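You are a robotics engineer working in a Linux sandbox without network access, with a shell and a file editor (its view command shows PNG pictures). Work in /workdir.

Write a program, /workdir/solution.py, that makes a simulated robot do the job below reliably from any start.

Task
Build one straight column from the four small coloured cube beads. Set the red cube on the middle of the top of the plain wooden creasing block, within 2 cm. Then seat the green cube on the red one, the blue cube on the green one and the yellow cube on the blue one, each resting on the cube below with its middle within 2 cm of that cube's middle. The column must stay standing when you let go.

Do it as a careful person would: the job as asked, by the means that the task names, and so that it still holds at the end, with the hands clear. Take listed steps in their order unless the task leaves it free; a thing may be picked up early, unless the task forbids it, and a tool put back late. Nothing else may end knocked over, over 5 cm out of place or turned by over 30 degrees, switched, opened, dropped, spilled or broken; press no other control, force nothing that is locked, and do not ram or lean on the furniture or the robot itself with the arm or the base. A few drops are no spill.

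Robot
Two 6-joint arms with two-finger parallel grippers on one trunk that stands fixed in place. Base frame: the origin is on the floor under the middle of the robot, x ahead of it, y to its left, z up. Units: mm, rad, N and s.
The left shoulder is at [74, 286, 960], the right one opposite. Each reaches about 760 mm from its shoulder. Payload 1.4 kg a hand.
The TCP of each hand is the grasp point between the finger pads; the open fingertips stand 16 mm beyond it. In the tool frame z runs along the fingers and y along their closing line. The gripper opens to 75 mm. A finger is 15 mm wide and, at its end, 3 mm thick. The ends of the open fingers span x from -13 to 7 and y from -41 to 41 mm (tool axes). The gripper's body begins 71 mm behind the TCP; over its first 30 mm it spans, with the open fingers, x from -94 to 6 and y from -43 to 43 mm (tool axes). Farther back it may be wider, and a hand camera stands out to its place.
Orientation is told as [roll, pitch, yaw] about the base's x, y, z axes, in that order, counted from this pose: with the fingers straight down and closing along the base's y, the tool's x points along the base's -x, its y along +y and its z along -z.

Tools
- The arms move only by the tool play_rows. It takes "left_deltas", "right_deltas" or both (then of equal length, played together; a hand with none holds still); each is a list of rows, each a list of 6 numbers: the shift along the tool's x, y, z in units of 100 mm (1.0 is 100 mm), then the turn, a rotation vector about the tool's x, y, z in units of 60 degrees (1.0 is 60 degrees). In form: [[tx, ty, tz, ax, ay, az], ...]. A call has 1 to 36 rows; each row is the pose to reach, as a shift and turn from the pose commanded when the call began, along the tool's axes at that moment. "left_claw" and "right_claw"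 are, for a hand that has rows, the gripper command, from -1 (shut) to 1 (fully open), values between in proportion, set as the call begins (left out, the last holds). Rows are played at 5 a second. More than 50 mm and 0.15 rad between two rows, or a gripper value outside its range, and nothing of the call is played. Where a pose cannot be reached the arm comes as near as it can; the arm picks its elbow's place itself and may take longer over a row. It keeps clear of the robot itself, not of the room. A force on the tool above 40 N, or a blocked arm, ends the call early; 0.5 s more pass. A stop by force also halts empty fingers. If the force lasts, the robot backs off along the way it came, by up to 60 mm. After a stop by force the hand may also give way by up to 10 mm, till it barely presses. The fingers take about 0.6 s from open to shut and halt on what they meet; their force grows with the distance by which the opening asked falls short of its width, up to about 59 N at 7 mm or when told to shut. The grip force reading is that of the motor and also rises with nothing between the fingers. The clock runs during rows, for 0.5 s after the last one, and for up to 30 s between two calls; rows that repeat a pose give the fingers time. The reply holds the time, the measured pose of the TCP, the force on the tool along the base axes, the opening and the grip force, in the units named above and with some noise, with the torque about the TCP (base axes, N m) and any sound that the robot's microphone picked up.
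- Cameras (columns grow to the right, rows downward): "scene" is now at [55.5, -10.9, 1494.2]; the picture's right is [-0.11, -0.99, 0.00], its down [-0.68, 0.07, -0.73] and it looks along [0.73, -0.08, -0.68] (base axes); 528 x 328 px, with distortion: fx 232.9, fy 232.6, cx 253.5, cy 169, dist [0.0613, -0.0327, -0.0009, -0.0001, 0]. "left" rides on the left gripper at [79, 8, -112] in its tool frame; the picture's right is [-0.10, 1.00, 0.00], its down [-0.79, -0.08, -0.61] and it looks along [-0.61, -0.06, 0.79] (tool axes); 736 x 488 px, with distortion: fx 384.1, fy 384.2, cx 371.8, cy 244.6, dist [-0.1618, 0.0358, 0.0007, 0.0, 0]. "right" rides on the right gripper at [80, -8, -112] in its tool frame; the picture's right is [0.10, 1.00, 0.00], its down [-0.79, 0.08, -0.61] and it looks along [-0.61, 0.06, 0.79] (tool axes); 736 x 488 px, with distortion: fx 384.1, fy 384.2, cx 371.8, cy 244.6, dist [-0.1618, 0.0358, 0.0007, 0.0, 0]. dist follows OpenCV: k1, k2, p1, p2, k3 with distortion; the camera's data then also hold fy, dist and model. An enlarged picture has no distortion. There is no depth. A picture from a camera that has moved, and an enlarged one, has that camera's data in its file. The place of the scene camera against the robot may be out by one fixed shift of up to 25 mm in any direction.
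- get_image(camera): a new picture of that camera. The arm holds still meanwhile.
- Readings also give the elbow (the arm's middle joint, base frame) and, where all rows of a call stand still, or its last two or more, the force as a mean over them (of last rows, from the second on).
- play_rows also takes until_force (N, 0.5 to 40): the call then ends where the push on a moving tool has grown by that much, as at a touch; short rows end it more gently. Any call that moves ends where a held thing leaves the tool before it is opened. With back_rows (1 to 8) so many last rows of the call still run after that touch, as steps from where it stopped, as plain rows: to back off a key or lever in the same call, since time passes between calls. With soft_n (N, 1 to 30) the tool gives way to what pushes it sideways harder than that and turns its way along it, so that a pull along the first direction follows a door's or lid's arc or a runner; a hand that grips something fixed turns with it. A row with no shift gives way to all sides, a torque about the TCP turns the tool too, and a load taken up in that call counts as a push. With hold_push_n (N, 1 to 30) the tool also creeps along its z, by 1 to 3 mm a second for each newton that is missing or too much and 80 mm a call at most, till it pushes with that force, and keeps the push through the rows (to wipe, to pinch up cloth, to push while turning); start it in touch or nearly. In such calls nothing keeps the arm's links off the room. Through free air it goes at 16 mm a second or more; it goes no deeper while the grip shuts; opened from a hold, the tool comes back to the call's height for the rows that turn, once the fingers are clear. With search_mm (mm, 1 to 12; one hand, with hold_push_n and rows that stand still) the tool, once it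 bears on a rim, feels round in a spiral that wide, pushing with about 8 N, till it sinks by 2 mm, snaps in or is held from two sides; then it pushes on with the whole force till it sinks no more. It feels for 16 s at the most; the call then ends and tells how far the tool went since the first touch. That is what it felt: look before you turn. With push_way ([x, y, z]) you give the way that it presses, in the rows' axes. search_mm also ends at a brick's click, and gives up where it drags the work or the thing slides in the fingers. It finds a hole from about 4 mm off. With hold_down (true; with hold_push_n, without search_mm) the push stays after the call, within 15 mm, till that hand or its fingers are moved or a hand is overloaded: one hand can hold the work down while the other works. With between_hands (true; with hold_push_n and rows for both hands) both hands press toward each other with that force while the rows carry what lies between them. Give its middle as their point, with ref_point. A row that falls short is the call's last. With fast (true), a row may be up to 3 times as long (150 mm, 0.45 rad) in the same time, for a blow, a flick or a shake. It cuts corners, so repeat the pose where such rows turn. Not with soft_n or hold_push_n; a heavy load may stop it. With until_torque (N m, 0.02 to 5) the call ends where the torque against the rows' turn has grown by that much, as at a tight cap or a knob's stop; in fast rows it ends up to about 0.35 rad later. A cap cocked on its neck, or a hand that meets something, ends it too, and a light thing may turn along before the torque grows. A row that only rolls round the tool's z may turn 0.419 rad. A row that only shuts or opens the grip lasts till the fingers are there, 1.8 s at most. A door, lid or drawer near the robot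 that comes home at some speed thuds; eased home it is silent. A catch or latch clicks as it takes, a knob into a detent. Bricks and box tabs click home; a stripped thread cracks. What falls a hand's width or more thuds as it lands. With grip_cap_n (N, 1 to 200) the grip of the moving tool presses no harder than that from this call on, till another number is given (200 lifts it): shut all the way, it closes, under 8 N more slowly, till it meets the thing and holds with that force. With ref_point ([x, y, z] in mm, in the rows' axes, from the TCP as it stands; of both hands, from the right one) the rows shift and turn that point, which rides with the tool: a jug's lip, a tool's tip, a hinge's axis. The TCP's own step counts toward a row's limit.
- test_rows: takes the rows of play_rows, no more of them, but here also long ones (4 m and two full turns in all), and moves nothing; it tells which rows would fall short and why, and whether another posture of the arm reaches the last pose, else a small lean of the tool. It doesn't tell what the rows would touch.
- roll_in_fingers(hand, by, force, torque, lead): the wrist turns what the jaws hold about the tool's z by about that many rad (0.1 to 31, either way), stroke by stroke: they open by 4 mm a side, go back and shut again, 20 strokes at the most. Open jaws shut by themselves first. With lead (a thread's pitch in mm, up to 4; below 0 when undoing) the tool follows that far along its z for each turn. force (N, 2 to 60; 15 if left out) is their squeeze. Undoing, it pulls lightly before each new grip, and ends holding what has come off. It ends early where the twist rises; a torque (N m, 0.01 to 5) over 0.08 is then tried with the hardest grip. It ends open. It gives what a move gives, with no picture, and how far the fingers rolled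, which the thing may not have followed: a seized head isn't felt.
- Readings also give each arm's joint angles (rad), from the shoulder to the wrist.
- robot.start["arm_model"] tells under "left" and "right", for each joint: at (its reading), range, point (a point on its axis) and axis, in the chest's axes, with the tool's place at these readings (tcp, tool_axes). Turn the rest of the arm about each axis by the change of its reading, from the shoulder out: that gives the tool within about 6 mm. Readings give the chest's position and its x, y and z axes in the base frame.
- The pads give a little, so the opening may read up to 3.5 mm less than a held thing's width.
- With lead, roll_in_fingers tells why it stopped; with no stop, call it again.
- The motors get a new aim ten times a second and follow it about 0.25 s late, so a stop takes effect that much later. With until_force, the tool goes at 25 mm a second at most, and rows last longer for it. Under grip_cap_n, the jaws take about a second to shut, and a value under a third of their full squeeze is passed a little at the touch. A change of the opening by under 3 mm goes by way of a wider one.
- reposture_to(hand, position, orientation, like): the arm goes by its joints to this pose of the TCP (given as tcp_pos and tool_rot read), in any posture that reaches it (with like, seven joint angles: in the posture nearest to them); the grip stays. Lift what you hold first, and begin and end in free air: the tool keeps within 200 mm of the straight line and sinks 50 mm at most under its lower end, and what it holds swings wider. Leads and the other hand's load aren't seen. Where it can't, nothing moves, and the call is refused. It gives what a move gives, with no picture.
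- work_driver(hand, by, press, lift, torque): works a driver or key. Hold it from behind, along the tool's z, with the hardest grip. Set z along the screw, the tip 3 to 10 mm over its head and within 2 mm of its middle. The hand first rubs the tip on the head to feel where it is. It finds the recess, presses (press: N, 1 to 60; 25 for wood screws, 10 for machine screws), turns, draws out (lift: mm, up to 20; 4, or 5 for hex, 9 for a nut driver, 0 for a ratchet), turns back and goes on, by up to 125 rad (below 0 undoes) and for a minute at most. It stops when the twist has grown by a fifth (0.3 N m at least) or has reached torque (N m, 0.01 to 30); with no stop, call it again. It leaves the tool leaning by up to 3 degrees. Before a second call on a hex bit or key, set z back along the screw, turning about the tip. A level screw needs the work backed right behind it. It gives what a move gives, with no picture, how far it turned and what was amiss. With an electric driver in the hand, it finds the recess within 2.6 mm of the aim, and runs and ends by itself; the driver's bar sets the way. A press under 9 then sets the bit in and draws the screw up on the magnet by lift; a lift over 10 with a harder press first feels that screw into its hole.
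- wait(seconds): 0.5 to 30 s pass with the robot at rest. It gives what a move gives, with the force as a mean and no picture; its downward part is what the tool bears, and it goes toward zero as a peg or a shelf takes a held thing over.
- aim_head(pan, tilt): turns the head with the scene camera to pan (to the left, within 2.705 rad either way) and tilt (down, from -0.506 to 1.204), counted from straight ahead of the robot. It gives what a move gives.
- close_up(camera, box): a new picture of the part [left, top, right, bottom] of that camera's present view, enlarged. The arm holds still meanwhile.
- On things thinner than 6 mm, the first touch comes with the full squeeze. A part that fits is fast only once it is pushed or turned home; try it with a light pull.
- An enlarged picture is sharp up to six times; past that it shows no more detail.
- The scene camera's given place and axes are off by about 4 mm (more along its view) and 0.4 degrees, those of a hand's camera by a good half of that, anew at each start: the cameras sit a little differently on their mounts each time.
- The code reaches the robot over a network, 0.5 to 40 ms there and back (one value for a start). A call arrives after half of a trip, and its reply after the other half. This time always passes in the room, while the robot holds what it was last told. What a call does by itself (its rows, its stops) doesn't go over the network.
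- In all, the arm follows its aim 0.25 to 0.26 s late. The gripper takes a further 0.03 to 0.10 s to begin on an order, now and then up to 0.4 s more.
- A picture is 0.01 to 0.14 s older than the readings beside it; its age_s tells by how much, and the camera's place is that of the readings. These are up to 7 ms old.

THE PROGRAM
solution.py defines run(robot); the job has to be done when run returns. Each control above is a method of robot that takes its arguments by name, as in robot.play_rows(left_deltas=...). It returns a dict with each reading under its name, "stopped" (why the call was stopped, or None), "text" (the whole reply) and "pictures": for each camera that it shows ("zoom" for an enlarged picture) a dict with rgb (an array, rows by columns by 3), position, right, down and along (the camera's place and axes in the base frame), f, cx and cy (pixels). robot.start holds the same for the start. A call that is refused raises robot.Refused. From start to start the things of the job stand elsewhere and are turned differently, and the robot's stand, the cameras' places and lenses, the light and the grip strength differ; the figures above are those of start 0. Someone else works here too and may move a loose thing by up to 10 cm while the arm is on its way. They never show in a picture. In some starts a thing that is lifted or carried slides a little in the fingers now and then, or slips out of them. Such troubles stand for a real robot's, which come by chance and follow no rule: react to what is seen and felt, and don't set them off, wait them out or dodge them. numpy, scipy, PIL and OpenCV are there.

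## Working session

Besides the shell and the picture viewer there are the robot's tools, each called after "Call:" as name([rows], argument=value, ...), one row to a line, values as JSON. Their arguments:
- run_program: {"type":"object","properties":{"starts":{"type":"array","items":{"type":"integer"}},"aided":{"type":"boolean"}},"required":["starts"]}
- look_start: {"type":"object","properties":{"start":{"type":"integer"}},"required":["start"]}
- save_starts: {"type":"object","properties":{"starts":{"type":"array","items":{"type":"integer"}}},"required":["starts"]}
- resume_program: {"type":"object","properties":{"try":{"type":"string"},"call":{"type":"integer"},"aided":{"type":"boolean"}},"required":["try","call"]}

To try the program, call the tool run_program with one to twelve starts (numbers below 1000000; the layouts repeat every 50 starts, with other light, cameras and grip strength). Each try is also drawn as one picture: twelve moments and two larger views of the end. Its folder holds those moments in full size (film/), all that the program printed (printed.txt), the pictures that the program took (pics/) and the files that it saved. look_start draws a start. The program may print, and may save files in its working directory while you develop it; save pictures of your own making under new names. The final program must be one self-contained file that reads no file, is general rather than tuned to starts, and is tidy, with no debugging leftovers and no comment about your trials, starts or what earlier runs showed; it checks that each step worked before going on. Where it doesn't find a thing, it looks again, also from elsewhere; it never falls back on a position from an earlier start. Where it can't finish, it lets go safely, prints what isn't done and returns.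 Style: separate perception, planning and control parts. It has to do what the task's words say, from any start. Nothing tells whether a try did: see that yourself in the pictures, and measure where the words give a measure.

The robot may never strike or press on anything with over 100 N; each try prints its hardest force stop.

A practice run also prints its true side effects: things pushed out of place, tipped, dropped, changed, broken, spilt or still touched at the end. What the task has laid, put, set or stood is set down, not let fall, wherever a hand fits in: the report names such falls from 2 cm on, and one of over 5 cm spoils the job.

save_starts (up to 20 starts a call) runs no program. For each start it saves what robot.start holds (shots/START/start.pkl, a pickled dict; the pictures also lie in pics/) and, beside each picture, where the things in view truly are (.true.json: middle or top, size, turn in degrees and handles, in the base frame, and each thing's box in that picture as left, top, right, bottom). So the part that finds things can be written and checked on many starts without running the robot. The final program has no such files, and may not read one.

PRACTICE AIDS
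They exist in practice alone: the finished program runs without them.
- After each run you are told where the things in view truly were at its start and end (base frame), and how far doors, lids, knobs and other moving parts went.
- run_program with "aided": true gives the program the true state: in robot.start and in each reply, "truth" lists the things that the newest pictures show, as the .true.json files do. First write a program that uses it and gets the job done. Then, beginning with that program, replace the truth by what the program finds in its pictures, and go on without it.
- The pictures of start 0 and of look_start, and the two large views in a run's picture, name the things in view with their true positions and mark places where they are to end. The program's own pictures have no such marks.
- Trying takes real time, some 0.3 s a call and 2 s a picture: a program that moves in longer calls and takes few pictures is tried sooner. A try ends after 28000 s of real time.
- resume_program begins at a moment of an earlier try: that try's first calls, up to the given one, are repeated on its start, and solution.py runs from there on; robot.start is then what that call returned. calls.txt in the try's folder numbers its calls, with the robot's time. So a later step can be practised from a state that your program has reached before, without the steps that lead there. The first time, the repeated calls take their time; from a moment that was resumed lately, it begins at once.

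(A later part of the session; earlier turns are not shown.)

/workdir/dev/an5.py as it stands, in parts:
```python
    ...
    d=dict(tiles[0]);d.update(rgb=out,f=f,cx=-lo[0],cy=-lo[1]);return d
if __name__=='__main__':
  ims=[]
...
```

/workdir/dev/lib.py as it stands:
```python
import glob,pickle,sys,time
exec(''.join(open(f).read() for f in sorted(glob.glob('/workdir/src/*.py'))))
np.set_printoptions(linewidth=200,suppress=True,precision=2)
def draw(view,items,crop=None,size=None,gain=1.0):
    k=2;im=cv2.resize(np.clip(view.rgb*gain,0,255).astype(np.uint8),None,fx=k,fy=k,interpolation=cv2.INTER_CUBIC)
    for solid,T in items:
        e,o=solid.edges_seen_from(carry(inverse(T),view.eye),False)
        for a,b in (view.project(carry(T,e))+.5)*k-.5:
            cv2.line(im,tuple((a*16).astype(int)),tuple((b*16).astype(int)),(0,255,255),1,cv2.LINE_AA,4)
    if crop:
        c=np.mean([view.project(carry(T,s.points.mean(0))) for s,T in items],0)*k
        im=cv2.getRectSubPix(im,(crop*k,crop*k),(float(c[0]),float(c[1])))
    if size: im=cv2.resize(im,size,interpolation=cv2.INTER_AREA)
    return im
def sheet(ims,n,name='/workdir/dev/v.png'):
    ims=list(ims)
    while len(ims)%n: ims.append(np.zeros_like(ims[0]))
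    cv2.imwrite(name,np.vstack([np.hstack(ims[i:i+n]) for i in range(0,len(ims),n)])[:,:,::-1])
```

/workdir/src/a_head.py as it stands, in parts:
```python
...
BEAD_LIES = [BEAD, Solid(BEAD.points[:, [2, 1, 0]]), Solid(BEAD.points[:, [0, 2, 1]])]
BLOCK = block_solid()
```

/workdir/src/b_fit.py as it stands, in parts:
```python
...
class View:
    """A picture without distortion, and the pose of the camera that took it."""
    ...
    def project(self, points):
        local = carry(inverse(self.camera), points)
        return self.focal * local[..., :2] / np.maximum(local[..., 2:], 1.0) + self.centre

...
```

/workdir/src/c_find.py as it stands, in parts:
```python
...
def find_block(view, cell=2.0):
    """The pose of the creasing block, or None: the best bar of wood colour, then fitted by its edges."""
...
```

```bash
            bead = hand.follow(colour, bead)
            return hand.grip @ held, bead.pose

        hand.descend(measure, tolerance=1.5)
        hand.set_gap(0.0, rows=7, grip_cap_n=12.0)
        hand.held = bead._replace(pose=inverse(hand.grip) @ bead.pose)
        hand.rise_to(hand.grip[2, 3] + 30.0)
        hand.check_held(colour)

    def bring(self, hand, scene, colour, spot, hover):
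        """Carry the held bead, as low as is safe, to so many mm above a spot."""
        grasp = best_grasp(hand.arm, scene.obstacles(colour, with_block=False), spot, hand.held.pose, 1.0)
        lowest = max(grasp.grip[2, 3] + hover, hand.grip[2, 3])
        hand.travel(grasp.grip, clear_height(scene.obstacles(colour), hand.grip, grasp.grip, lowest))
        hand.move(shifted(grasp.grip, hover * UP))

    def set_aside(self, hand, scene, colour):
        self.bring(hand, scene, colour, free_spot(self.arms, scene, colour), 50.0)
        hand.move(shifted(hand.command @ hand.tip, -25.0 * UP))
        hand.lower_to_desk()
        hand.let_go()

    def stack(self, hand, scene, colour):
        seat = scene.seat()
        self.bring(hand, scene, colour, seat, 45.0)
        hand.check_held(colour)
        if scene.column:
            below, rise = ORDER[self.built - 1], BEAD_SIZE
            base = hand.find(below, BEAD_LIES, scene.column[-1], 45.0, (0.0, -0.5, 0.5))
        else:
            below, rise = "wood", BEAD_SIZE / 2
            base = hand.find(below, [BLOCK], scene.block, 45.0, (0.0, np.pi))
        offset = stacked(base.pose, rise)[:3, 3] - seat[:3, 3]
        grasp = best_grasp(hand.arm, scene.obstacles(colour, with_block=False), stacked(base.pose, rise),
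                           hand.held.pose, 1.0, offset)
        resting = inverse(base.pose) @ grasp.grip @ hand.held.pose
        hand.nudge(stacked(base.pose @ resting, 35.0) @ inverse(hand.held.pose))

        def measure():
            nonlocal base
            hand.check_held(colour)
            base = hand.follow(below, base)
            return hand.grip @ hand.held.pose, base.pose @ resting

        hand.descend(measure, tolerance=1.0)
        bead = hand.held._replace(pose=hand.grip @ hand.held.pose)
        hand.let_go()
        bead = hand.follow(colour, bead)
        view = hand.look_at(base.solid, base.pose, 8.0)
        hidden = hand.shadow(view) | view.silhouette(bead.solid, bead.pose, grow=0.7)
        base = fit_solid(view, below, [(base.solid, base.pose)], 4.0, 0.03, 0.03, hidden)
        error = carry(inverse(base.pose @ resting), bead.pose[:3, 3])
        print("seated", colour, error.round(2), round(base.support, 2))
        if np.hypot(*error[:2]) > (3.2 if scene.column else 5.0) or abs(error[2]) > 4.0:
            raise Setback(f"the {colour} bead does not sit well")
        self.built += 1

    def advance(self, scene):
        """Move one bead: onto the column if that can be done well, else to a better place on the desk."""
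        colour = ORDER[self.built]
        seat = scene.seat()
        if colour not in scene.loose:
            raise Setback(f"the {colour} bead is not to be seen")
        plan = plan_transfer(self.arms, scene, colour, scene.loose[colour], seat)
        fetch = plan_transfer(self.arms, scene, colour, scene.loose[colour], None)
        if fetch.cost + 4.0 < plan.cost:
            plan, seat = fetch, None
        hand = self.hands[plan.side]
        try:
            self.pick(hand, scene, colour, plan, seat)
            if seat is not None:
                self.stack(hand, scene, colour)
        finally:
            if hand.held:
                self.set_aside(hand, scene, colour)

    def work(self):
        for _ in range(12):
            try:
                scene = self.survey()
                if self.built == len(ORDER):
                    return True
                self.advance(scene)
            except Setback as setback:
                print(f"Looking again, as {setback}.")
        return False


def run(robot):
    stacker = Stacker(robot)
    if stacker.work():
        print("The column of four beads stands on the block.")
    else:
        print("Not done: the column lacks", ", ".join(ORDER[stacker.built:]))
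EOF
cat > dev/debug.py <<'EOF'


# ---- development tracing
import pickle, time, traceback
np.set_printoptions(linewidth=200, suppress=True, precision=1)
_LOG = []
def _wrap():
    g = globals()
    real_fit = g['fit_solid']
    def fit_solid(view, colour, guesses, shift, tilt, swivel, hidden=None):
        f = real_fit(view, colour, guesses, shift, tilt, swivel, hidden)
        gs = guesses[0][1]
        k = BEAD_LIES.index(f.solid) if f.solid in BEAD_LIES else -1
        print(f"    fit#{len(_LOG)} {colour} k{k} sup {f.support:.2f} at {f.pose[:3,3]} d {f.pose[:3,3]-gs[:3,3]} tilt {np.degrees(f.pose[:2,2])} drot {np.degrees(turn_vector(f.pose[:3,:3]@gs[:3,:3].T))} f{view.focal:.0f}")
        _LOG.append(dict(view=dict(rgb=view.rgb.astype(np.uint8), f=view.focal, cx=view.centre[0], cy=view.centre[1], position=view.eye, right=view.camera[:3,0], down=view.camera[:3,1], along=view.camera[:3,2]),
                         colour=colour, guesses=[(BEAD_LIES.index(s) if s in BEAD_LIES else -1, p) for s, p in guesses], spread=(shift, tilt, swivel), hidden=None if hidden is None else np.packbits(hidden), fit=(k, f.pose, f.support)))
        return f
    g['fit_solid'] = fit_solid
    real_play = Hand.play
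    def play(self, path, gap=None, **o):
        b = self.grip
        try:
            real_play(self, path, gap, **o)
        finally:
            aim = self.command @ self.tip
            lean = np.degrees(np.arccos(-self.grip[2,2]))
            print(f"  {self.side} n{len(path)} at {self.grip[:3,3]} moved {self.grip[:3,3]-b[:3,3]} lag {self.grip[:3,3]-aim[:3,3]} lean {lean:.0f} gap {self.gap} load {self.loaded}")
    Hand.play = play
    real_desc = Hand.descend
    def descend(self, measure, *a, **k):
        def m():
            r, t = measure()
            print(f"  > error {carry(inverse(t), r[:3,3])} rot {np.degrees(turn_vector(t[:3,:3].T@r[:3,:3]))}")
            return r, t
        return real_desc(self, m, *a, **k)
    Hand.descend = descend
    real_cal = Hand.calibrate
    def calibrate(self):
        real_cal(self); print('calibrate', self.side, self.calibrated, self.tip[:3,3]-FINGERTIP)
    Hand.calibrate = calibrate
    real_plan = g['plan_transfer']
    def plan_transfer(arms, scene, colour, bead, seat, *a):
        p = real_plan(arms, scene, colour, bead, seat, *a)
        arm = [x for x in arms if x.side == p.side][0]; h = np.arctan2(-p.pick[0,1], p.pick[1,1])
        print(f"plan {colour} {'direct' if seat is not None else 'fetch'} {p.side} cost {p.cost:.1f} radial {arm.distance(bead[:3,3]):.0f} lean {np.degrees(np.arccos(-p.pick[2,2])):.0f} swing {np.degrees(wrapped(h-arm.bearing(bead[:3,3]))):.0f} skew {np.degrees(wrapped(h-heading_of(bead),np.pi/2)):.0f}")
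        return p
    g['plan_transfer'] = plan_transfer
    real_view = Stacker.scene_view
    def scene_view(self):
        view = real_view(self)
        _LOG.append(dict(view=dict(rgb=view.rgb.astype(np.uint8), f=view.focal, cx=view.centre[0], cy=view.centre[1], position=view.eye, right=view.camera[:3,0], down=view.camera[:3,1], along=view.camera[:3,2]), colour='scene', built=self.built))
        return view
    Stacker.scene_view = scene_view
    real_survey = Stacker.survey
    def survey(self):
        s = real_survey(self)
        print(f'SURVEY#{len(_LOG)-1} block', s.block[:2,3], round(np.degrees(heading_of(s.block))), 'column', [c[:2,3] for c in s.column], 'loose', {c: p[:3,3].round().tolist() for c, p in s.loose.items()})
        return s
    Stacker.survey = survey
    real_run = g['run']
    def run(robot):
        class Spy:
            start = robot.start; Refused = robot.Refused
            def __getattr__(self, name):
                def call(**k):
                    r = getattr(robot, name)(**k)
                    if r.get('stopped'): print('STOPPED', r['stopped'], '|', r['text'][:400].replace('\n', ' ; '))
                    extra = [l for l in r['text'].split('\n') if 'sound' in l.lower() or 'heard' in l.lower()]
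                    if extra: print('SOUND', extra)
                    return r
                return call
        try:
            real_run(Spy())
        except Exception:
            print(traceback.format_exc())
        for e in _LOG: e['view']['rgb'] = cv2.imencode('.jpg', e['view']['rgb'], [1, 97, cv2.IMWRITE_JPEG_SAMPLING_FACTOR, cv2.IMWRITE_JPEG_SAMPLING_FACTOR_444])[1]
        pickle.dump(_LOG, open('log.pkl', 'wb'))
    g['run'] = run
_wrap()
EOF
cat > dev/build.sh <<'EOF'
#!/bin/bash
cd /workdir
if [ "$1" = final ]; then cat src/*.py > solution.py; else cat src/*.py dev/debug.py > solution.py; fi
python3 -c "import solution"
EOF
chmod +x dev/build.sh; dev/build.sh
cat > dev/t9.py <<'EOF'
from lib import *
for d in sorted(glob.glob('runs/007*')):
    log=pickle.load(open(d+'/log.pkl','rb'));st=log[0][1]
    v=View(stitch([r['pictures']['zoom'] for n,r in log if n=='tile']))
    sc=Scene(v,find_block(v),0,{c:[] for c in ORDER});arms=[Arm(st,s) for s in SIDES]
    print(d[-7:],'spot',free_spot(arms,sc,'red')[:2,3]);t0=time.time()
    for c in ORDER:
        b=sc.loose[c];txt=''
        for seat in (sc.seat(),None):
            p=plan_transfer(arms,sc,c,b,seat);arm=arms[SIDES.index(p.side)];h=np.arctan2(-p.pick[0,1], p.pick[1,1])
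            txt+=f" | {p.side:5} cost {p.cost:4.1f} r {arm.distance(b[:3,3]):.0f} lean {np.degrees(np.arccos(-p.pick[2,2])):.0f} swing {np.degrees(wrapped(h-arm.bearing(b[:3,3]))):3.0f} skew {np.degrees(wrapped(h-heading_of(b),np.pi/2)):3.0f} crowd {crowding(sc.obstacles(c),[p.pick])[0]:.1f} short {arm.shortfall(p.pick[None])[0]:.0f}"
        print(f'  {c:6}',txt)
print(time.time()-t0)
EOF
python3 dev/t9.py
```

```text
start14 spot [430.   0.]
  red     | right cost  1.0 r 584 lean 30 swing -30 skew   0 crowd 0.0 short 0 | left  cost  0.9 r 461 lean 20 swing  39 skew   0 crowd 0.0 short 0
  green   | right cost  8.2 r 676 lean 50 swing  13 skew -30 crowd 4.1 short 0 | right cost  8.2 r 676 lean 50 swing  13 skew -30 crowd 4.1 short 0
  blue    | right cost  0.9 r 365 lean 20 swing -41 skew  -0 crowd 0.0 short 0 | right cost  0.9 r 365 lean 20 swing -41 skew  -0 crowd 0.0 short 0
  yellow  | right cost  1.1 r 536 lean 30 swing  34 skew  -0 crowd 0.1 short 0 | right cost  1.1 r 536 lean 30 swing  34 skew  -0 crowd 0.1 short 0
start15 spot [335. -65.]
  red     | right cost  0.8 r 509 lean 20 swing  30 skew   0 crowd 0.0 short 0 | right cost  0.7 r 509 lean 20 swing  30 skew   0 crowd 0.0 short 0
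  green   | left  cost  5.0 r 369 lean 50 swing -47 skew -22 crowd 0.5 short 0 | left  cost  3.9 r 369 lean 50 swing -47 skew -22 crowd 0.5 short 0
  blue    | right cost  1.0 r 331 lean 20 swing  45 skew   0 crowd 0.0 short 0 | left  cost  1.0 r 557 lean 25 swing  35 skew  -0 crowd 0.0 short 0
  yellow  | right cost  0.7 r 501 lean 20 swing -24 skew  -0 crowd 0.0 short 0 | right cost  0.7 r 501 lean 20 swing -24 skew  -0 crowd 0.0 short 0
start21 spot [385. -15.]
  red     | right cost  0.8 r 474 lean 20 swing -12 skew  -0 crowd 0.0 short 0 | left  cost  0.6 r 360 lean 20 swing -11 skew  -0 crowd 0.0 short 0
  green   | right cost  4.8 r 571 lean 50 swing -25 skew  37 crowd 0.5 short 0 | right cost  4.6 r 571 lean 50 swing -25 skew  37 crowd 0.5 short 0
  blue    | right cost  1.2 r 471 lean 20 swing  44 skew  -0 crowd 0.0 short 0 | right cost  1.0 r 471 lean 20 swing  44 skew  -0 crowd 0.0 short 0
  yellow  | right cost  1.1 r 564 lean 25 swing -27 skew  -0 crowd 0.0 short 0 | right cost  0.8 r 564 lean 25 swing -27 skew  -0 crowd 0.0 short 0
start22 spot [430.  25.]
  red     | right cost  1.1 r 624 lean 40 swing -17 skew  -0 crowd 0.0 short 0 | left  cost  1.0 r 454 lean 20 swing -41 skew  -0 crowd 0.0 short 0
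  green   | right cost 11.3 r 697 lean 50 swing  -2 skew  22 crowd 6.0 short 0 | right cost 11.3 r 697 lean 50 swing  -2 skew  22 crowd 6.0 short 0
  blue    | right cost  0.6 r 416 lean 20 swing -14 skew  -0 crowd 0.0 short 0 | right cost  0.6 r 416 lean 20 swing -14 skew  -0 crowd 0.0 short 0
  yellow  | right cost 10.5 r 698 lean 50 swing   5 skew  37 crowd 3.0 short 0 | right cost 10.5 r 698 lean 50 swing   5 skew  37 crowd 3.0 short 0
start23 spot [ 370. -125.]
  red     | left  cost  0.7 r 368 lean 20 swing  23 skew  -0 crowd 0.0 short 0 | left  cost  0.7 r 368 lean 20 swing  23 skew  -0 crowd 0.0 short 0
  green   | right cost  5.1 r 628 lean 50 swing  38 skew -38 crowd 0.7 short 0 | right cost  5.0 r 628 lean 50 swing  38 skew -38 crowd 0.7 short 0
  blue    | right cost  0.6 r 486 lean 20 swing -14 skew  -0 crowd 0.0 short 0 | right cost  0.6 r 486 lean 20 swing -14 skew  -0 crowd 0.0 short 0
  yellow  | right cost  0.8 r 517 lean 20 swing -28 skew  -0 crowd 0.0 short 0 | right cost  0.7 r 517 lean 20 swing -28 skew  -0 crowd 0.0 short 0
start29 spot [440. -80.]
  red     | right cost  1.5 r 599 lean 30 swing  13 skew  -0 crowd 0.2 short 0 | right cost  1.5 r 599 lean 30 swing  13 skew  -0 crowd 0.2 short 0
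  green   | left  cost  2.1 r 477 lean 40 swing  16 skew   0 crowd 1.0 short 0 | left  cost  2.1 r 477 lean 40 swing  16 skew   0 crowd 1.0 short 0
  blue    | right cost  0.5 r 446 lean 20 swing  -0 skew  -0 crowd 0.0 short 0 | right cost  0.5 r 446 lean 20 swing  -0 skew  -0 crowd 0.0 short 0
  yellow  | left  cost  0.7 r 566 lean 25 swing  10 skew  -0 crowd 0.0 short 0 | left  cost  0.7 r 566 lean 25 swing  10 skew  -0 crowd 0.0 short 0
start30 spot [330.  50.]
  red     | right cost  2.6 r 481 lean 40 swing  63 skew  -7 crowd 0.1 short 0 | right cost  2.6 r 481 lean 40 swing  63 skew  -7 crowd 0.1 short 0
  green   | right cost  0.8 r 492 lean 20 swing  34 skew   0 crowd 0.0 short 0 | right cost  0.8 r 492 lean 20 swing  34 skew   0 crowd 0.0 short 0
  blue    | right cost  1.0 r 207 lean 20 swing -42 skew  -0 crowd 0.0 short 0 | right cost  1.0 r 207 lean 20 swing -42 skew  -0 crowd 0.0 short 0
  yellow  | right cost  0.6 r 485 lean 20 swing -18 skew  -0 crowd 0.0 short 0 | right cost  0.6 r 485 lean 20 swing -18 skew  -0 crowd 0.0 short 0
start33 spot [340.  95.]
  red     | right cost  0.8 r 381 lean 30 swing  -2 skew  -0 crowd 0.0 short 0 | right cost  0.5 r 381 lean 20 swing  -2 skew  -0 crowd 0.0 short 0
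  green   | right cost 22.5 r 618 lean 50 swing  30 skew -30 crowd 18.9 short 0 | right cost 22.5 r 618 lean 50 swing  30 skew -30 crowd 18.9 short 0
  blue    | right cost  1.1 r 375 lean 30 swing  30 skew   0 crowd 0.0 short 0 | left  cost  0.6 r 540 lean 20 swing  20 skew  -0 crowd 0.0 short 0
  yellow  | right cost  1.1 r 520 lean 30 swing -35 skew  -0 crowd 0.0 short 0 | right cost  0.8 r 520 lean 20 swing -35 skew  -0 crowd 0.0 short 0
start36 spot [330. -60.]
  red     | left  cost  1.2 r 376 lean 20 swing  34 skew  -0 crowd 0.0 short 0 | right cost  0.7 r 436 lean 20 swing  29 skew  -0 crowd 0.0 short 0
  green   | right cost  1.6 r 564 lean 45 swing  15 skew  -0 crowd 0.0 short 0 | right cost  1.2 r 564 lean 45 swing  15 skew  -0 crowd 0.0 short 0
  blue    | right cost  1.3 r 305 lean 25 swing -32 skew  -0 crowd 0.0 short 0 | right cost  0.8 r 305 lean 20 swing -32 skew  -0 crowd 0.0 short 0
  yellow  | right cost  1.5 r 557 lean 35 swing -26 skew  -0 crowd 0.0 short 0 | right cost  1.1 r 557 lean 35 swing -26 skew  -0 crowd 0.0 short 0
start39 spot [ 330. -100.]
  red     | right cost  1.9 r 434 lean 35 swing  -5 skew  -0 crowd 0.6 short 0 | right cost  0.9 r 434 lean 20 swing  -5 skew  -0 crowd 0.4 short 0
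  green   | right cost  1.8 r 424 lean 35 swing  48 skew   0 crowd 0.0 short 0 | left  cost  0.9 r 529 lean 20 swing  35 skew  -0 crowd 0.1 short 0
  blue    | right cost  1.2 r 364 lean 40 swing -11 skew   0 crowd 0.0 short 0 | right cost  0.6 r 364 lean 20 swing -11 skew   0 crowd 0.0 short 0
  yellow  | right cost  1.3 r 523 lean 40 swing  23 skew  -0 crowd 0.0 short 0 | right cost  0.7 r 523 lean 20 swing  23 skew  -0 crowd 0.0 short 0
_start4 spot [380.  45.]
  red     | right cost  1.8 r 581 lean 45 swing  42 skew   0 crowd 0.2 short 0 | right cost  1.8 r 581 lean 45 swing  42 skew   0 crowd 0.2 short 0
  green   | left  cost  0.6 r 449 lean 20 swing  -2 skew  -0 crowd 0.0 short 0 | left  cost  0.5 r 449 lean 20 swing  -2 skew  -0 crowd 0.0 short 0
  blue    | left  cost  0.7 r 491 lean 20 swing  26 skew  -0 crowd 0.0 short 0 | left  cost  0.7 r 491 lean 20 swing  26 skew  -0 crowd 0.0 short 0
  yellow  | left  cost  1.0 r 554 lean 25 swing -38 skew  -0 crowd 0.0 short 0 | right cost  0.7 r 555 lean 25 swing -14 skew   0 crowd 0.0 short 0
_start9 spot [400.  15.]
  red     | right cost  1.6 r 550 lean 50 swing -32 skew   0 crowd 0.0 short 0 | right cost  1.6 r 550 lean 50 swing -32 skew   0 crowd 0.0 short 0
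  green   | left  cost  3.0 r 479 lean 50 swing  19 skew -15 crowd 0.3 short 0 | left  cost  2.7 r 479 lean 50 swing  19 skew -15 crowd 0.3 short 0
  blue    | right cost  0.6 r 360 lean 20 swing -19 skew  -0 crowd 0.0 short 0 | left  cost  0.6 r 475 lean 20 swing -18 skew  -0 crowd 0.0 short 0
  yellow  | right cost  4.8 r 641 lean 40 swing  -5 skew   0 crowd 3.4 short 0 | right cost  4.8 r 641 lean 40 swing  -5 skew   0 crowd 3.4 short 0
10.915126323699951
```

Call:
run_program(starts=[39])

```text
start 39: the program ran to its end; ended at 137 s after 197 calls; force stops 0; side effects: none; picture: runs/009_start39/film.png
truly, at the start (base frame, mm): bead middle [404.0, -46.0, 746.0], turned -59.0 degrees; creasing block middle [325.0, 42.0, 752.0], turned -61.0 degrees; bead middle [418.0, -85.0, 746.0], turned 170.0 degrees; bead middle [396.0, -177.0, 746.0], turned 93.0 degrees; bead middle [554.0, -159.0, 746.0], turned 122.0 degrees; rubber stamp middle [418.0, 70.0, 777.0], turned -82.0 degrees; ink pad middle [604.0, 40.0, 746.0], turned -90.0 degrees; black pen middle [618.0, 204.0, 745.0], turned -158.0 degrees; pen cap middle [596.0, 259.0, 745.0], turned -158.0 degrees; ink pad lid middle [679.0, 40.0, 743.0], turned to 178.0 degrees (shut 0.0, open 178.0); tape roll middle [629.0, 290.0, 783.0], turned -20.0 degrees; paste tub middle [670.0, -80.0, 755.0], turned -90.0 degrees; tape dispenser middle [632.0, 288.0, 768.0], turned -20.0 degrees; eraser middle [613.0, 337.0, 749.0], turned -34.0 degrees; top desk pedestal drawer middle [428.0, -50.0, 522.0], slid to 0.0 (shut 0.0, open 325.0); colored pencil middle [629.0, 373.0, 827.0], turned -91.0 degrees
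truly, at the end (base frame, mm): bead middle [329.0, 47.0, 770.0], turned -62.0 degrees; creasing block middle [325.0, 45.0, 752.0], turned -61.0 degrees; bead middle [328.0, 47.0, 782.0], turned -152.0 degrees; bead middle [396.0, -177.0, 746.0], turned 93.0 degrees; bead middle [554.0, -159.0, 746.0], turned 122.0 degrees; folded note middle [371.0, 530.0, 744.0]; pencil middle [629.0, 389.0, 827.0], turned -89.0 degrees; colored pencil middle [629.0, 373.0, 827.0], turned -91.0 degrees; colored pencil middle [629.0, 381.0, 826.0], turned -90.0 degrees; pencil pot middle [611.0, 381.0, 788.0], turned -90.0 degrees; eraser middle [613.0, 337.0, 749.0], turned -34.0 degrees; sticker tin lid middle [695.0, -322.0, 868.0], turned -80.0 degrees; tape spool middle [633.0, 289.0, 784.0], turned -20.0 degrees; tape roll middle [629.0, 290.0, 783.0], turned -20.0 degrees; pen cap middle [596.0, 259.0, 745.0], turned -158.0 degrees; tape dispenser middle [632.0, 288.0, 768.0], turned -20.0 degrees
truly, parts that move: ink pad lid turns from 0 (shut) to 178 (open) degrees: 178 at the start, 178 to 178 on the way, 178 at the end; top desk pedestal drawer slides from 0 (shut) to 325 (open) mm: 0 at the start, 0 to 0 on the way, 0 at the end
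7  0.4  1. ]
  right n4 at [316.5  66.  823.9] moved [-1.9 -3.7 29.1] lag [-2.4 -4.  -5.9] lean 40 gap 30.5 load [ 0.9 -1.  -1.   1.   1.   1. ]
    fit#74 green k0 sup 0.90 at [322.1  72.  800.7] d [2.7 2.  0.8] tilt [-4.9 -3.6] drot [ 0.7 -0.1  0.3] f2212
    fit#75 red k0 sup 0.87 at [324.3  73.8 788. ] d [3.  2.3 0.4] tilt [-4.1 -3.1] drot [ 0.6 -0.1 -0.4] f2168
seated green [-1.7 -0.3  0.9] 0.87
  right n5 at [317.8  66.7 901.9] moved [ 1.4  1.  78.1] lag [-1.1 -3.3 -8.1] lean 39 gap 30.5 load [ 1. -1. -1.  1.  1.  1.]
  right n20 at [ 341.9 -401.5  984.2] moved [  24.2 -468.3   82.3] lag [ 1.9 -1.5 -0.8] lean 25 gap 30.5 load [-1. -1. -1.  1. -1. -1.]
SURVEY#76 block [331.7  51.2] 119 column [] loose {'green': [338.0, 53.0, 770.0], 'blue': [402.0, -177.0, 746.0], 'yellow': [564.0, -159.0, 746.0]}
Looking again, as the red bead is not to be seen.
SURVEY#77 block [331.7  51.2] 119 column [] loose {'green': [338.0, 53.0, 770.0], 'blue': [402.0, -177.0, 746.0], 'yellow': [564.0, -159.0, 746.0]}
Looking again, as the red bead is not to be seen.
SURVEY#78 block [331.7  51.2] 119 column [] loose {'green': [338.0, 53.0, 770.0], 'blue': [402.0, -177.0, 746.0], 'yellow': [564.0, -159.0, 746.0]}
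Looking again, as the red bead is not to be seen.
SURVEY#79 block [331.7  51.2] 119 column [] loose {'green': [338.0, 53.0, 770.0], 'blue': [402.0, -177.0, 746.0], 'yellow': [564.0, -159.0, 746.0]}
Looking again, as the red bead is not to be seen.
SURVEY#80 block [331.7  51.2] 119 column [] loose {'green': [338.0, 53.0, 770.0], 'blue': [402.0, -177.0, 746.0], 'yellow': [564.0, -159.0, 746.0]}
Looking again, as the red bead is not to be seen.
SURVEY#81 block [331.7  51.2] 119 column [] loose {'green': [338.0, 53.0, 770.0], 'blue': [402.0, -177.0, 746.0], 'yellow': [564.0, -159.0, 746.0]}
Looking again, as the red bead is not to be seen.
SURVEY#82 block [331.7  51.2] 119 column [] loose {'green': [338.0, 53.0, 770.0], 'blue': [402.0, -177.0, 746.0], 'yellow': [564.0, -159.0, 746.0]}
Looking again, as the red bead is not to be seen.
SURVEY#83 block [331.7  51.2] 119 column [] loose {'green': [338.0, 53.0, 770.0], 'blue': [402.0, -177.0, 746.0], 'yellow': [564.0, -159.0, 746.0]}
Looking again, as the red bead is not to be seen.
SURVEY#84 block [331.7  51.2] 119 column [] loose {'green': [338.0, 53.0, 770.0], 'blue': [402.0, -177.0, 746.0], 'yellow': [564.0, -159.0, 746.0]}
Looking again, as the red bead is not to be seen.
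Not done: the column lacks red, green, blue, yellow
```

```bash
cd /workdir && grep -v "^    fit" runs/009_start39/printed.txt | cut -c1-150 | head -120 | sed 's/load.*//' ; cat > dev/show.py <<'EOF'
from lib import *
def load(d):
    log=pickle.load(open(glob.glob(f'/workdir/runs/{d}*/log.pkl')[0],'rb'));return log
def view_of(e):
    p=dict(e['view']);p['rgb']=cv2.imdecode(p['rgb'],1);return View(p)
def solid_of(k): return BLOCK if k<0 else BEAD_LIES[k]
def hidden_of(e,v): return None if e['hidden'] is None else np.unpackbits(e['hidden'])[:v.size.prod()].reshape(v.size[::-1])>0
if __name__=='__main__':
    log=load(sys.argv[1]);ims=[]
    for i in map(int,sys.argv[2:]):
        e=log[i];v=view_of(e)
        if e['colour']=='scene':
            B=find_block(v);im=draw(v,[(BLOCK,B)],size=(552,366)) if B is not None else draw(v,[],size=(552,366))
            ims.append(im)
            if B is not None: im=cv2.resize(cv2.getRectSubPix(v.rgb.astype(np.uint8),(138,92),tuple(map(float,v.project(B[:3,3]+[0,0,15])))),(552,366),interpolation=cv2.INTER_CUBIC)
        else:
            im=draw(v,[(solid_of(e['fit'][0]),e['fit'][1])],size=(552,366))
            cv2.putText(im,f"{i} {e['colour']} {e['fit'][2]:.2f}",(5,20),0,.6,(255,255,255),2)
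        ims.append(im)
    sheet(ims,min(4,len(ims)))
EOF
rm -f dev/v.png; python3 dev/show.py 009 1 2 8 10 12 13 30 31 72 73 76
```

```text
  left n3 at [317.9  69.8 906.3] moved [-1.9  1.4  0.5] lag [-1.9  1.4 -3.7] lean 0 gap 75.0 
  left n15 at [340.8 401.6 983.8] moved [ 22.9 331.8  77.4] lag [ 0.8  1.6 -1.2] lean 25 gap 75.0 
  right n13 at [ 337.  -399.3  982.4] moved [  56.7 -223.8  -26.8] lag [-3.   0.7 -2.6] lean 25 gap 75.0 
SURVEY#0 block [332.   48.7] 119 column [] loose {'red': [410.0, -43.0, 746.0], 'green': [424.0, -83.0, 746.0], 'blue': [402.0, -177.0, 746.0], 'yello
plan red direct right cost 1.5 radial 434 lean 40 swing -11 skew 0
plan red fetch right cost 0.8 radial 434 lean 20 swing -11 skew 0
  right n16 at [406.4 -47.2 889.8] moved [ 69.4 352.1 -92.5] lag [-3.5 -3.5 -0.2] lean 39 gap 75.0 
calibrate right True [-0.7 -0.4 -4.1]
  right n6 at [411.2 -43.1 807.7] moved [  6.9   5.3 -85.6] lag [1.4 0.6 4.7] lean 41 gap 30.6 
plan red direct right cost 1.9 radial 439 lean 41 swing -5 skew -0
  right n4 at [401.3 -33.  804.4] moved [-9.4 10.1 -3.3] lag [ 0.2 -3.6 -3.7] lean 41 gap 30.6 
  > error [-1.9 -3.2 41.7] rot [-1.1  0.5 -1.4]
  right n4 at [403.5 -29.2 779.6] moved [  2.7   4.1 -24.6] lag [-0.1  0.9  3. ] lean 41 gap 30.6 
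  > error [ 2.6  0.8 17.7] rot [0.  0.5 0.4]
  right n3 at [404.4 -30.4 770.3] moved [ 1.3 -1.  -9.2] lag [0.8 2.1 4.3] lean 42 gap 30.6 
  > error [ 3.  -0.4  8.3] rot [ 0.2 -0.2  0.5]
  right n3 at [401.7 -31.8 765. ] moved [-2.3 -1.5 -5.2] lag [0.7 1.3 4.4] lean 41 gap 30.6 
  > error [ 0.  -0.7  2.9] rot [ 0.2 -0.1  0.5]
  right n3 at [401.1 -31.9 761.5] moved [-0.3 -0.1 -3.3] lag [0.2 0.5 3.1] lean 41 gap 30.6 
  > error [-0.9 -0.8 -0.4] rot [0.2 0.1 0.5]
  right n7 at [401.3 -32.  760.8] moved [ 0.7  0.2 -0.5] lag [0.4 0.5 2.4] lean 41 gap 11.6 
  right n4 at [397.2 -35.1 783.6] moved [-4.1 -3.2 22.7] lag [-3.7 -2.7 -7.3] lean 40 gap 11.6 
  right n6 at [398.5 -34.  847.1] moved [ 2.   1.  63.4] lag [-2.3 -1.6 -8.6] lean 40 gap 11.6 
  right n8 at [332.5  47.7 858.7] moved [-66.1  81.7  11.5] lag [ 1.8 -0.2  2.9] lean 35 gap 11.6 
  right n5 at [331.9  50.2 816.9] moved [ -0.6   2.5 -41.8] lag [1.2 2.3 6.1] lean 35 gap 11.6 
  right n4 at [323.7  66.7 815.1] moved [-7.9 16.6 -1.5] lag [ 0.9 -0.4 -3.5] lean 39 gap 11.6 
  > error [ 1.8 -1.9 31.4] rot [ 0.1  0.7 -0. ]
  right n4 at [322.4  68.1 796.7] moved [ -1.    1.7 -18.2] lag [2.5 1.9 4.8] lean 40 gap 11.6 
  > error [ 8.9 -0.  11.5] rot [ 0.5 -0.7  0.7]
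  right n3 at [314.3  61.1 792.5] moved [-7.4 -7.1 -4. ] lag [ 0.2 -3.4 -7.3] lean 40 gap 11.6 
  > error [-8.3 -2.7  8.8] rot [-0.2  0.9  0.3]
  right n3 at [322.2  69.1 797.5] moved [8.3 8.  5.3] lag [-0.7  0.3  2.5] lean 40 gap 11.6 
  > error [ 8.5  2.6 12.3] rot [ 0.1 -1.   0.3]
  right n3 at [314.2  63.1 794.1] moved [-7.6 -5.9 -3.2] lag [ 0.5 -1.6 -5.8] lean 40 gap 11.6 
  > error [-7.5 -1.3 10.1] rot [-0.2  0.5  0.3]
  right n3 at [321.4  69.4 798.3] moved [7.8 6.4 4.9] lag [-1.2  2.1  3.3] lean 40 gap 11.6 
  > error [ 1.7  3.3 15.2] rot [0.1 0.  0.5]
  right n3 at [322.3  64.9 788.4] moved [ 1.3 -4.5 -9.6] lag [-0.3  4.   5.4] lean 40 gap 11.6 
  > error [ 0.4 -0.8  5.5] rot [-0.2  0.4 -0.2]
  right n3 at [320.5  66.  784.5] moved [-1.2  0.8 -3.4] lag [0.4 3.  5.1] lean 40 gap 11.6 
  > error [-0.2 -1.1  1.8] rot [-0.3  0.8 -0.3]
  right n3 at [320.2  66.3 783.5] moved [ 0.   0.5 -0.9] lag [0.5 2.1 5.7] lean 40 gap 11.6 
  > error [-0.1 -1.2  0.7] rot [-0.4  0.8 -0.6]
  right n3 at [321.8  68.1 783.4] moved [ 2.1  1.9 -0. ] lag [2.5 2.8 6.6] lean 40 gap 11.6 
  > error [ 2.  -0.4  0.6] rot [-0.1  0.2 -0.5]
  right n3 at [319.3  65.6 784.2] moved [-1.8 -2.4  1. ] lag [ 3.2  3.1 -2.9] lean 40 gap 11.6 
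  > error [-1.5 -1.7  0.7] rot [-0.6  0.6 -0.6]
  right n3 at [318.1  64.4 788.8] moved [-0.8 -1.3  4.9] lag [-0.9 -4.9 -7.9] lean 40 gap 11.6 
  > error [-3.6 -1.8  5.1] rot [-0.6  0.8 -0.3]
  right n3 at [320.6  69.1 792.6] moved [2.8 4.5 4.1] lag [ 1.3 -0.5  3.3] lean 40 gap 11.6 
  > error [1.2 1.2 9.8] rot [-0.5  0.4 -0.7]
  right n3 at [320.   66.5 785.3] moved [ 0.  -2.3 -7.1] lag [0.9 1.9 5.1] lean 40 gap 11.6 
  > error [-0.8  0.2  2.6] rot [-0.6  0.7 -0.8]
  right n3 at [320.6  66.7 783.4] moved [ 1.   0.4 -1.6] lag [0.5 1.7 5.2] lean 40 gap 11.6 
  > error [-0.5  0.3  0.7] rot [-0.6  0.7 -0.7]
  right n3 at [320.8  66.6 783.3] moved [0.6 0.  0.2] lag [0.  1.6 6. ] lean 40 gap 11.6 
  > error [-0.4  0.4  0.7] rot [-0.7  0.6 -0.9]
  right n3 at [321.2  67.  783.2] moved [0.9 0.4 0.1] lag [-0.2  2.1  6.9] lean 40 gap 11.6 
  > error [-0.3  0.5  0.6] rot [-0.5 -0.2 -0.7]
  right n4 at [321.9  66.2 782.4] moved [ 1.1 -0.5 -0.5] lag [0.6 1.3 6.2] lean 40 gap 29.3 
  right n4 at [319.3  62.  812.1] moved [-2.6 -4.2 29.7] lag [-1.9 -2.9 -5.9] lean 39 gap 29.3 
seated red [-0.4  0.   0.9] 0.92
  right n6 at [318.5  61.9 905.3] moved [-0.4 -0.2 93.5] lag [ -2.2  -2.2 -10.1] lean 38 gap 29.3 
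  right n21 at [ 349.6 -436.9  996.1] moved [  31.2 -498.7   90.8] lag [0. 0. 0.] lean 26 gap 29.3 
Looking again, as the right arm was stopped: it fell short.
  right n4 at [ 340.1 -403.1  984.9] moved [ -9.5  33.8 -11.2] lag [ 0.1 -3.1 -0.1] lean 26 gap 29.3 
SURVEY#50 block [331.7  51.2] 119 column [array([333. ,  51.9])] loose {'green': [424.0, -83.0, 746.0], 'blue': [402.0, -177.0, 746.0], 'yellow': [564
plan green direct right cost 1.4 radial 424 lean 35 swing -36 skew 0
plan green fetch right cost 0.8 radial 424 lean 20 swing -36 skew 0
  right n15 at [423.3 -83.9 891.5] moved [ 83.2 319.2 -93.4] lag [ 0.1 -1.1  1.5] lean 35 gap 29.3 
  right n6 at [426.9 -80.5 809.3] moved [  3.6   3.5 -82.3] lag [3.7 2.4 6.3] lean 35 gap 29.3 
plan green direct right cost 1.5 radial 427 lean 40 swing -40 skew 0
  right n4 at [413.1 -71.1 799. ] moved [-13.1   9.3 -10.1] lag [-0.1 -2.2 -4.3] lean 40 gap 29.3 
  > error [ 0.8 -3.  39.4] rot [-0.7  0.1 -0.1]
  right n4 at [413.  -67.  778.2] moved [  0.4   3.7 -20.2] lag [ 1.2 -0.7  5.3] lean 40 gap 29.3 
  > error [ 0.5  0.8 19.4] rot [-0.1 -0.4  0.3]
  right n3 at [414.4 -69.2 766.3] moved [  1.8  -2.4 -11.5] lag [-0.1  1.   4.7] lean 40 gap 29.3 
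  > error [0.8 0.8 7.8] rot [-0.1 -0.2  0. ]
  right n3 at [415.1 -68.5 762.6] moved [ 0.9  1.  -3.4] lag [1.1 2.3 6. ] lean 40 gap 29.3 
  > error [1.3 1.5 3.9] rot [ 0.2 -0.3 -0.1]
  right n3 at [413.8 -69.7 759.8] moved [-0.5 -1.3 -2.6] lag [1.1 2.3 6.1] lean 40 gap 29.3 
  > error [0.3 0.3 1. ] rot [ 0.  -0.2 -0.4]
  right n3 at [412.3 -70.7 758. ] moved [-1.  -1.1 -1.6] lag [-0.1  1.5  5.5] lean 40 gap 29.3 
  > error [-0.9 -1.2 -0.6] rot [-0.2 -0.1 -0.5]
  right n7 at [412.6 -70.4 757. ] moved [ 0.8  0.2 -0.8] lag [0.2 1.8 4.5] lean 40 gap 11.7 
  right n4 at [408.6 -73.4 780.6] moved [-4.1 -3.  23.6] lag [-3.9 -1.2 -6.4] lean 39 gap 11.7 
  right n6 at [407.9 -74.9 847.2] moved [-0.1 -1.6 66.8] lag [-4.5 -2.7 -7.4] lean 39 gap 11.7 
  right n11 at [325.8  44.1 857.6] moved [-82.  119.1  10.4] lag [-0.2 -3.6  3. ] lean 34 gap 11.7 
  right n4 at [327.1  47.6 832.9] moved [  1.2   3.4 -24.7] lag [ 1.1 -0.2  8.3] lean 34 gap 11.7 
  right n4 at [319.9  71.6 829.3] moved [-6.7 24.1 -3.5] lag [-0.6 -0.8  0.9] lean 41 gap 11.7 
  > error [ 1.6  1.  33.6] rot [0.2 0.  0.4]
  right n4 at [320.6  71.2 808. ] moved [  1.4  -0.4 -21.3] lag [0.9 1.4 7.4] lean 41 gap 11.7 
  > error [ 2.4  0.4 12.7] rot [-0.5  0.1 -0.4]
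  right n3 at [319.4  69.6 800. ] moved [-0.7 -1.4 -7.6] lag [0.9 0.8 7.2] lean 41 gap 11.7 
  > error [ 0.5 -0.6  4.6] rot [-0.8  0.  -0.9]
  right n3 at [318.5  69.8 796. ] moved [-0.2  0.3 -3.5] lag [0.5 0.6 6.3] lean 41 gap 11.7 
  > error [-1.  -0.2  1.3] rot [-0.6 -0.7 -0.5]
  right n3 at [318.6  69.7 795. ] moved [ 0.7 -0.1 -0.8] lag [-0.3 -0.3  6.5] lean 41 gap 11.7 
  > error [-1.4 -0.3  0.5] rot [-0.2 -0.9 -0.3]
  right n4 at [318.4  69.7 794.8] moved [ 0.   0.3 -0.2] lag [-0.5 -0.3  6.3] lean 41 gap 30.5 
  right n4 at [316.5  66.  823.9] moved [-1.9 -3.7 29.1] lag [-2.4 -4.  -5.9] lean 40 gap 30.5 
seated green [-1.7 -0.3  0.9] 0.87
  right n5 at [317.8  66.7 901.9] moved [ 1.4  1.  78.1] lag [-1.1 -3.3 -8.1] lean 39 gap 30.5 
  right n20 at [ 341.9 -401.5  984.2] moved [  24.2 -468.3   82.3] lag [ 1.9 -1.5 -0.8] lean 25 gap 30.5 
SURVEY#76 block [331.7  51.2] 119 column [] loose {'green': [338.0, 53.0, 770.0], 'blue': [402.0, -177.0, 746.0], 'yellow': [564.0, -159.0, 746.0]}
Looking again, as the red bead is not to be seen.
SURVEY#77 block [331.7  51.2] 119 column [] loose {'green': [338.0, 53.0, 770.0], 'blue': [402.0, -177.0, 746.0], 'yellow': [564.0, -159.0, 746.0]}
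Looking again, as the red bead is not to be seen.
SURVEY#78 block [331.7  51.2] 119 column [] loose {'green': [338.0, 53.0, 770.0], 'blue': [402.0, -177.0, 746.0], 'yellow': [564.0, -159.0, 746.0]}
Looking again, as the red bead is not to be seen.
SURVEY#79 block [331.7  51.2] 119 column [] loose {'green': [338.0, 53.0, 770.0], 'blue': [402.0, -177.0, 746.0], 'yellow': [564.0, -159.0, 746.0]}
Looking again, as the red bead is not to be seen.
SURVEY#80 block [331.7  51.2] 119 column [] loose {'green': [338.0, 53.0, 770.0], 'blue': [402.0, -177.0, 746.0], 'yellow': [564.0, -159.0, 746.0]}
Looking again, as the red bead is not to be seen.
SURVEY#81 block [331.7  51.2] 119 column [] loose {'green': [338.0, 53.0, 770.0], 'blue': [402.0, -177.0, 746.0], 'yellow': [564.0, -159.0, 746.0]}
Looking again, as the red bead is not to be seen.
SURVEY#82 block [331.7  51.2] 119 column [] loose {'green': [338.0, 53.0, 770.0], 'blue': [402.0, -177.0, 746.0], 'yellow': [564.0, -159.0, 746.0]}
Looking again, as the red bead is not to be seen.
SURVEY#83 block [331.7  51.2] 119 column [] loose {'green': [338.0, 53.0, 770.0], 'blue': [402.0, -177.0, 746.0], 'yellow': [564.0, -159.0, 746.0]}
Looking again, as the red bead is not to be seen.
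```

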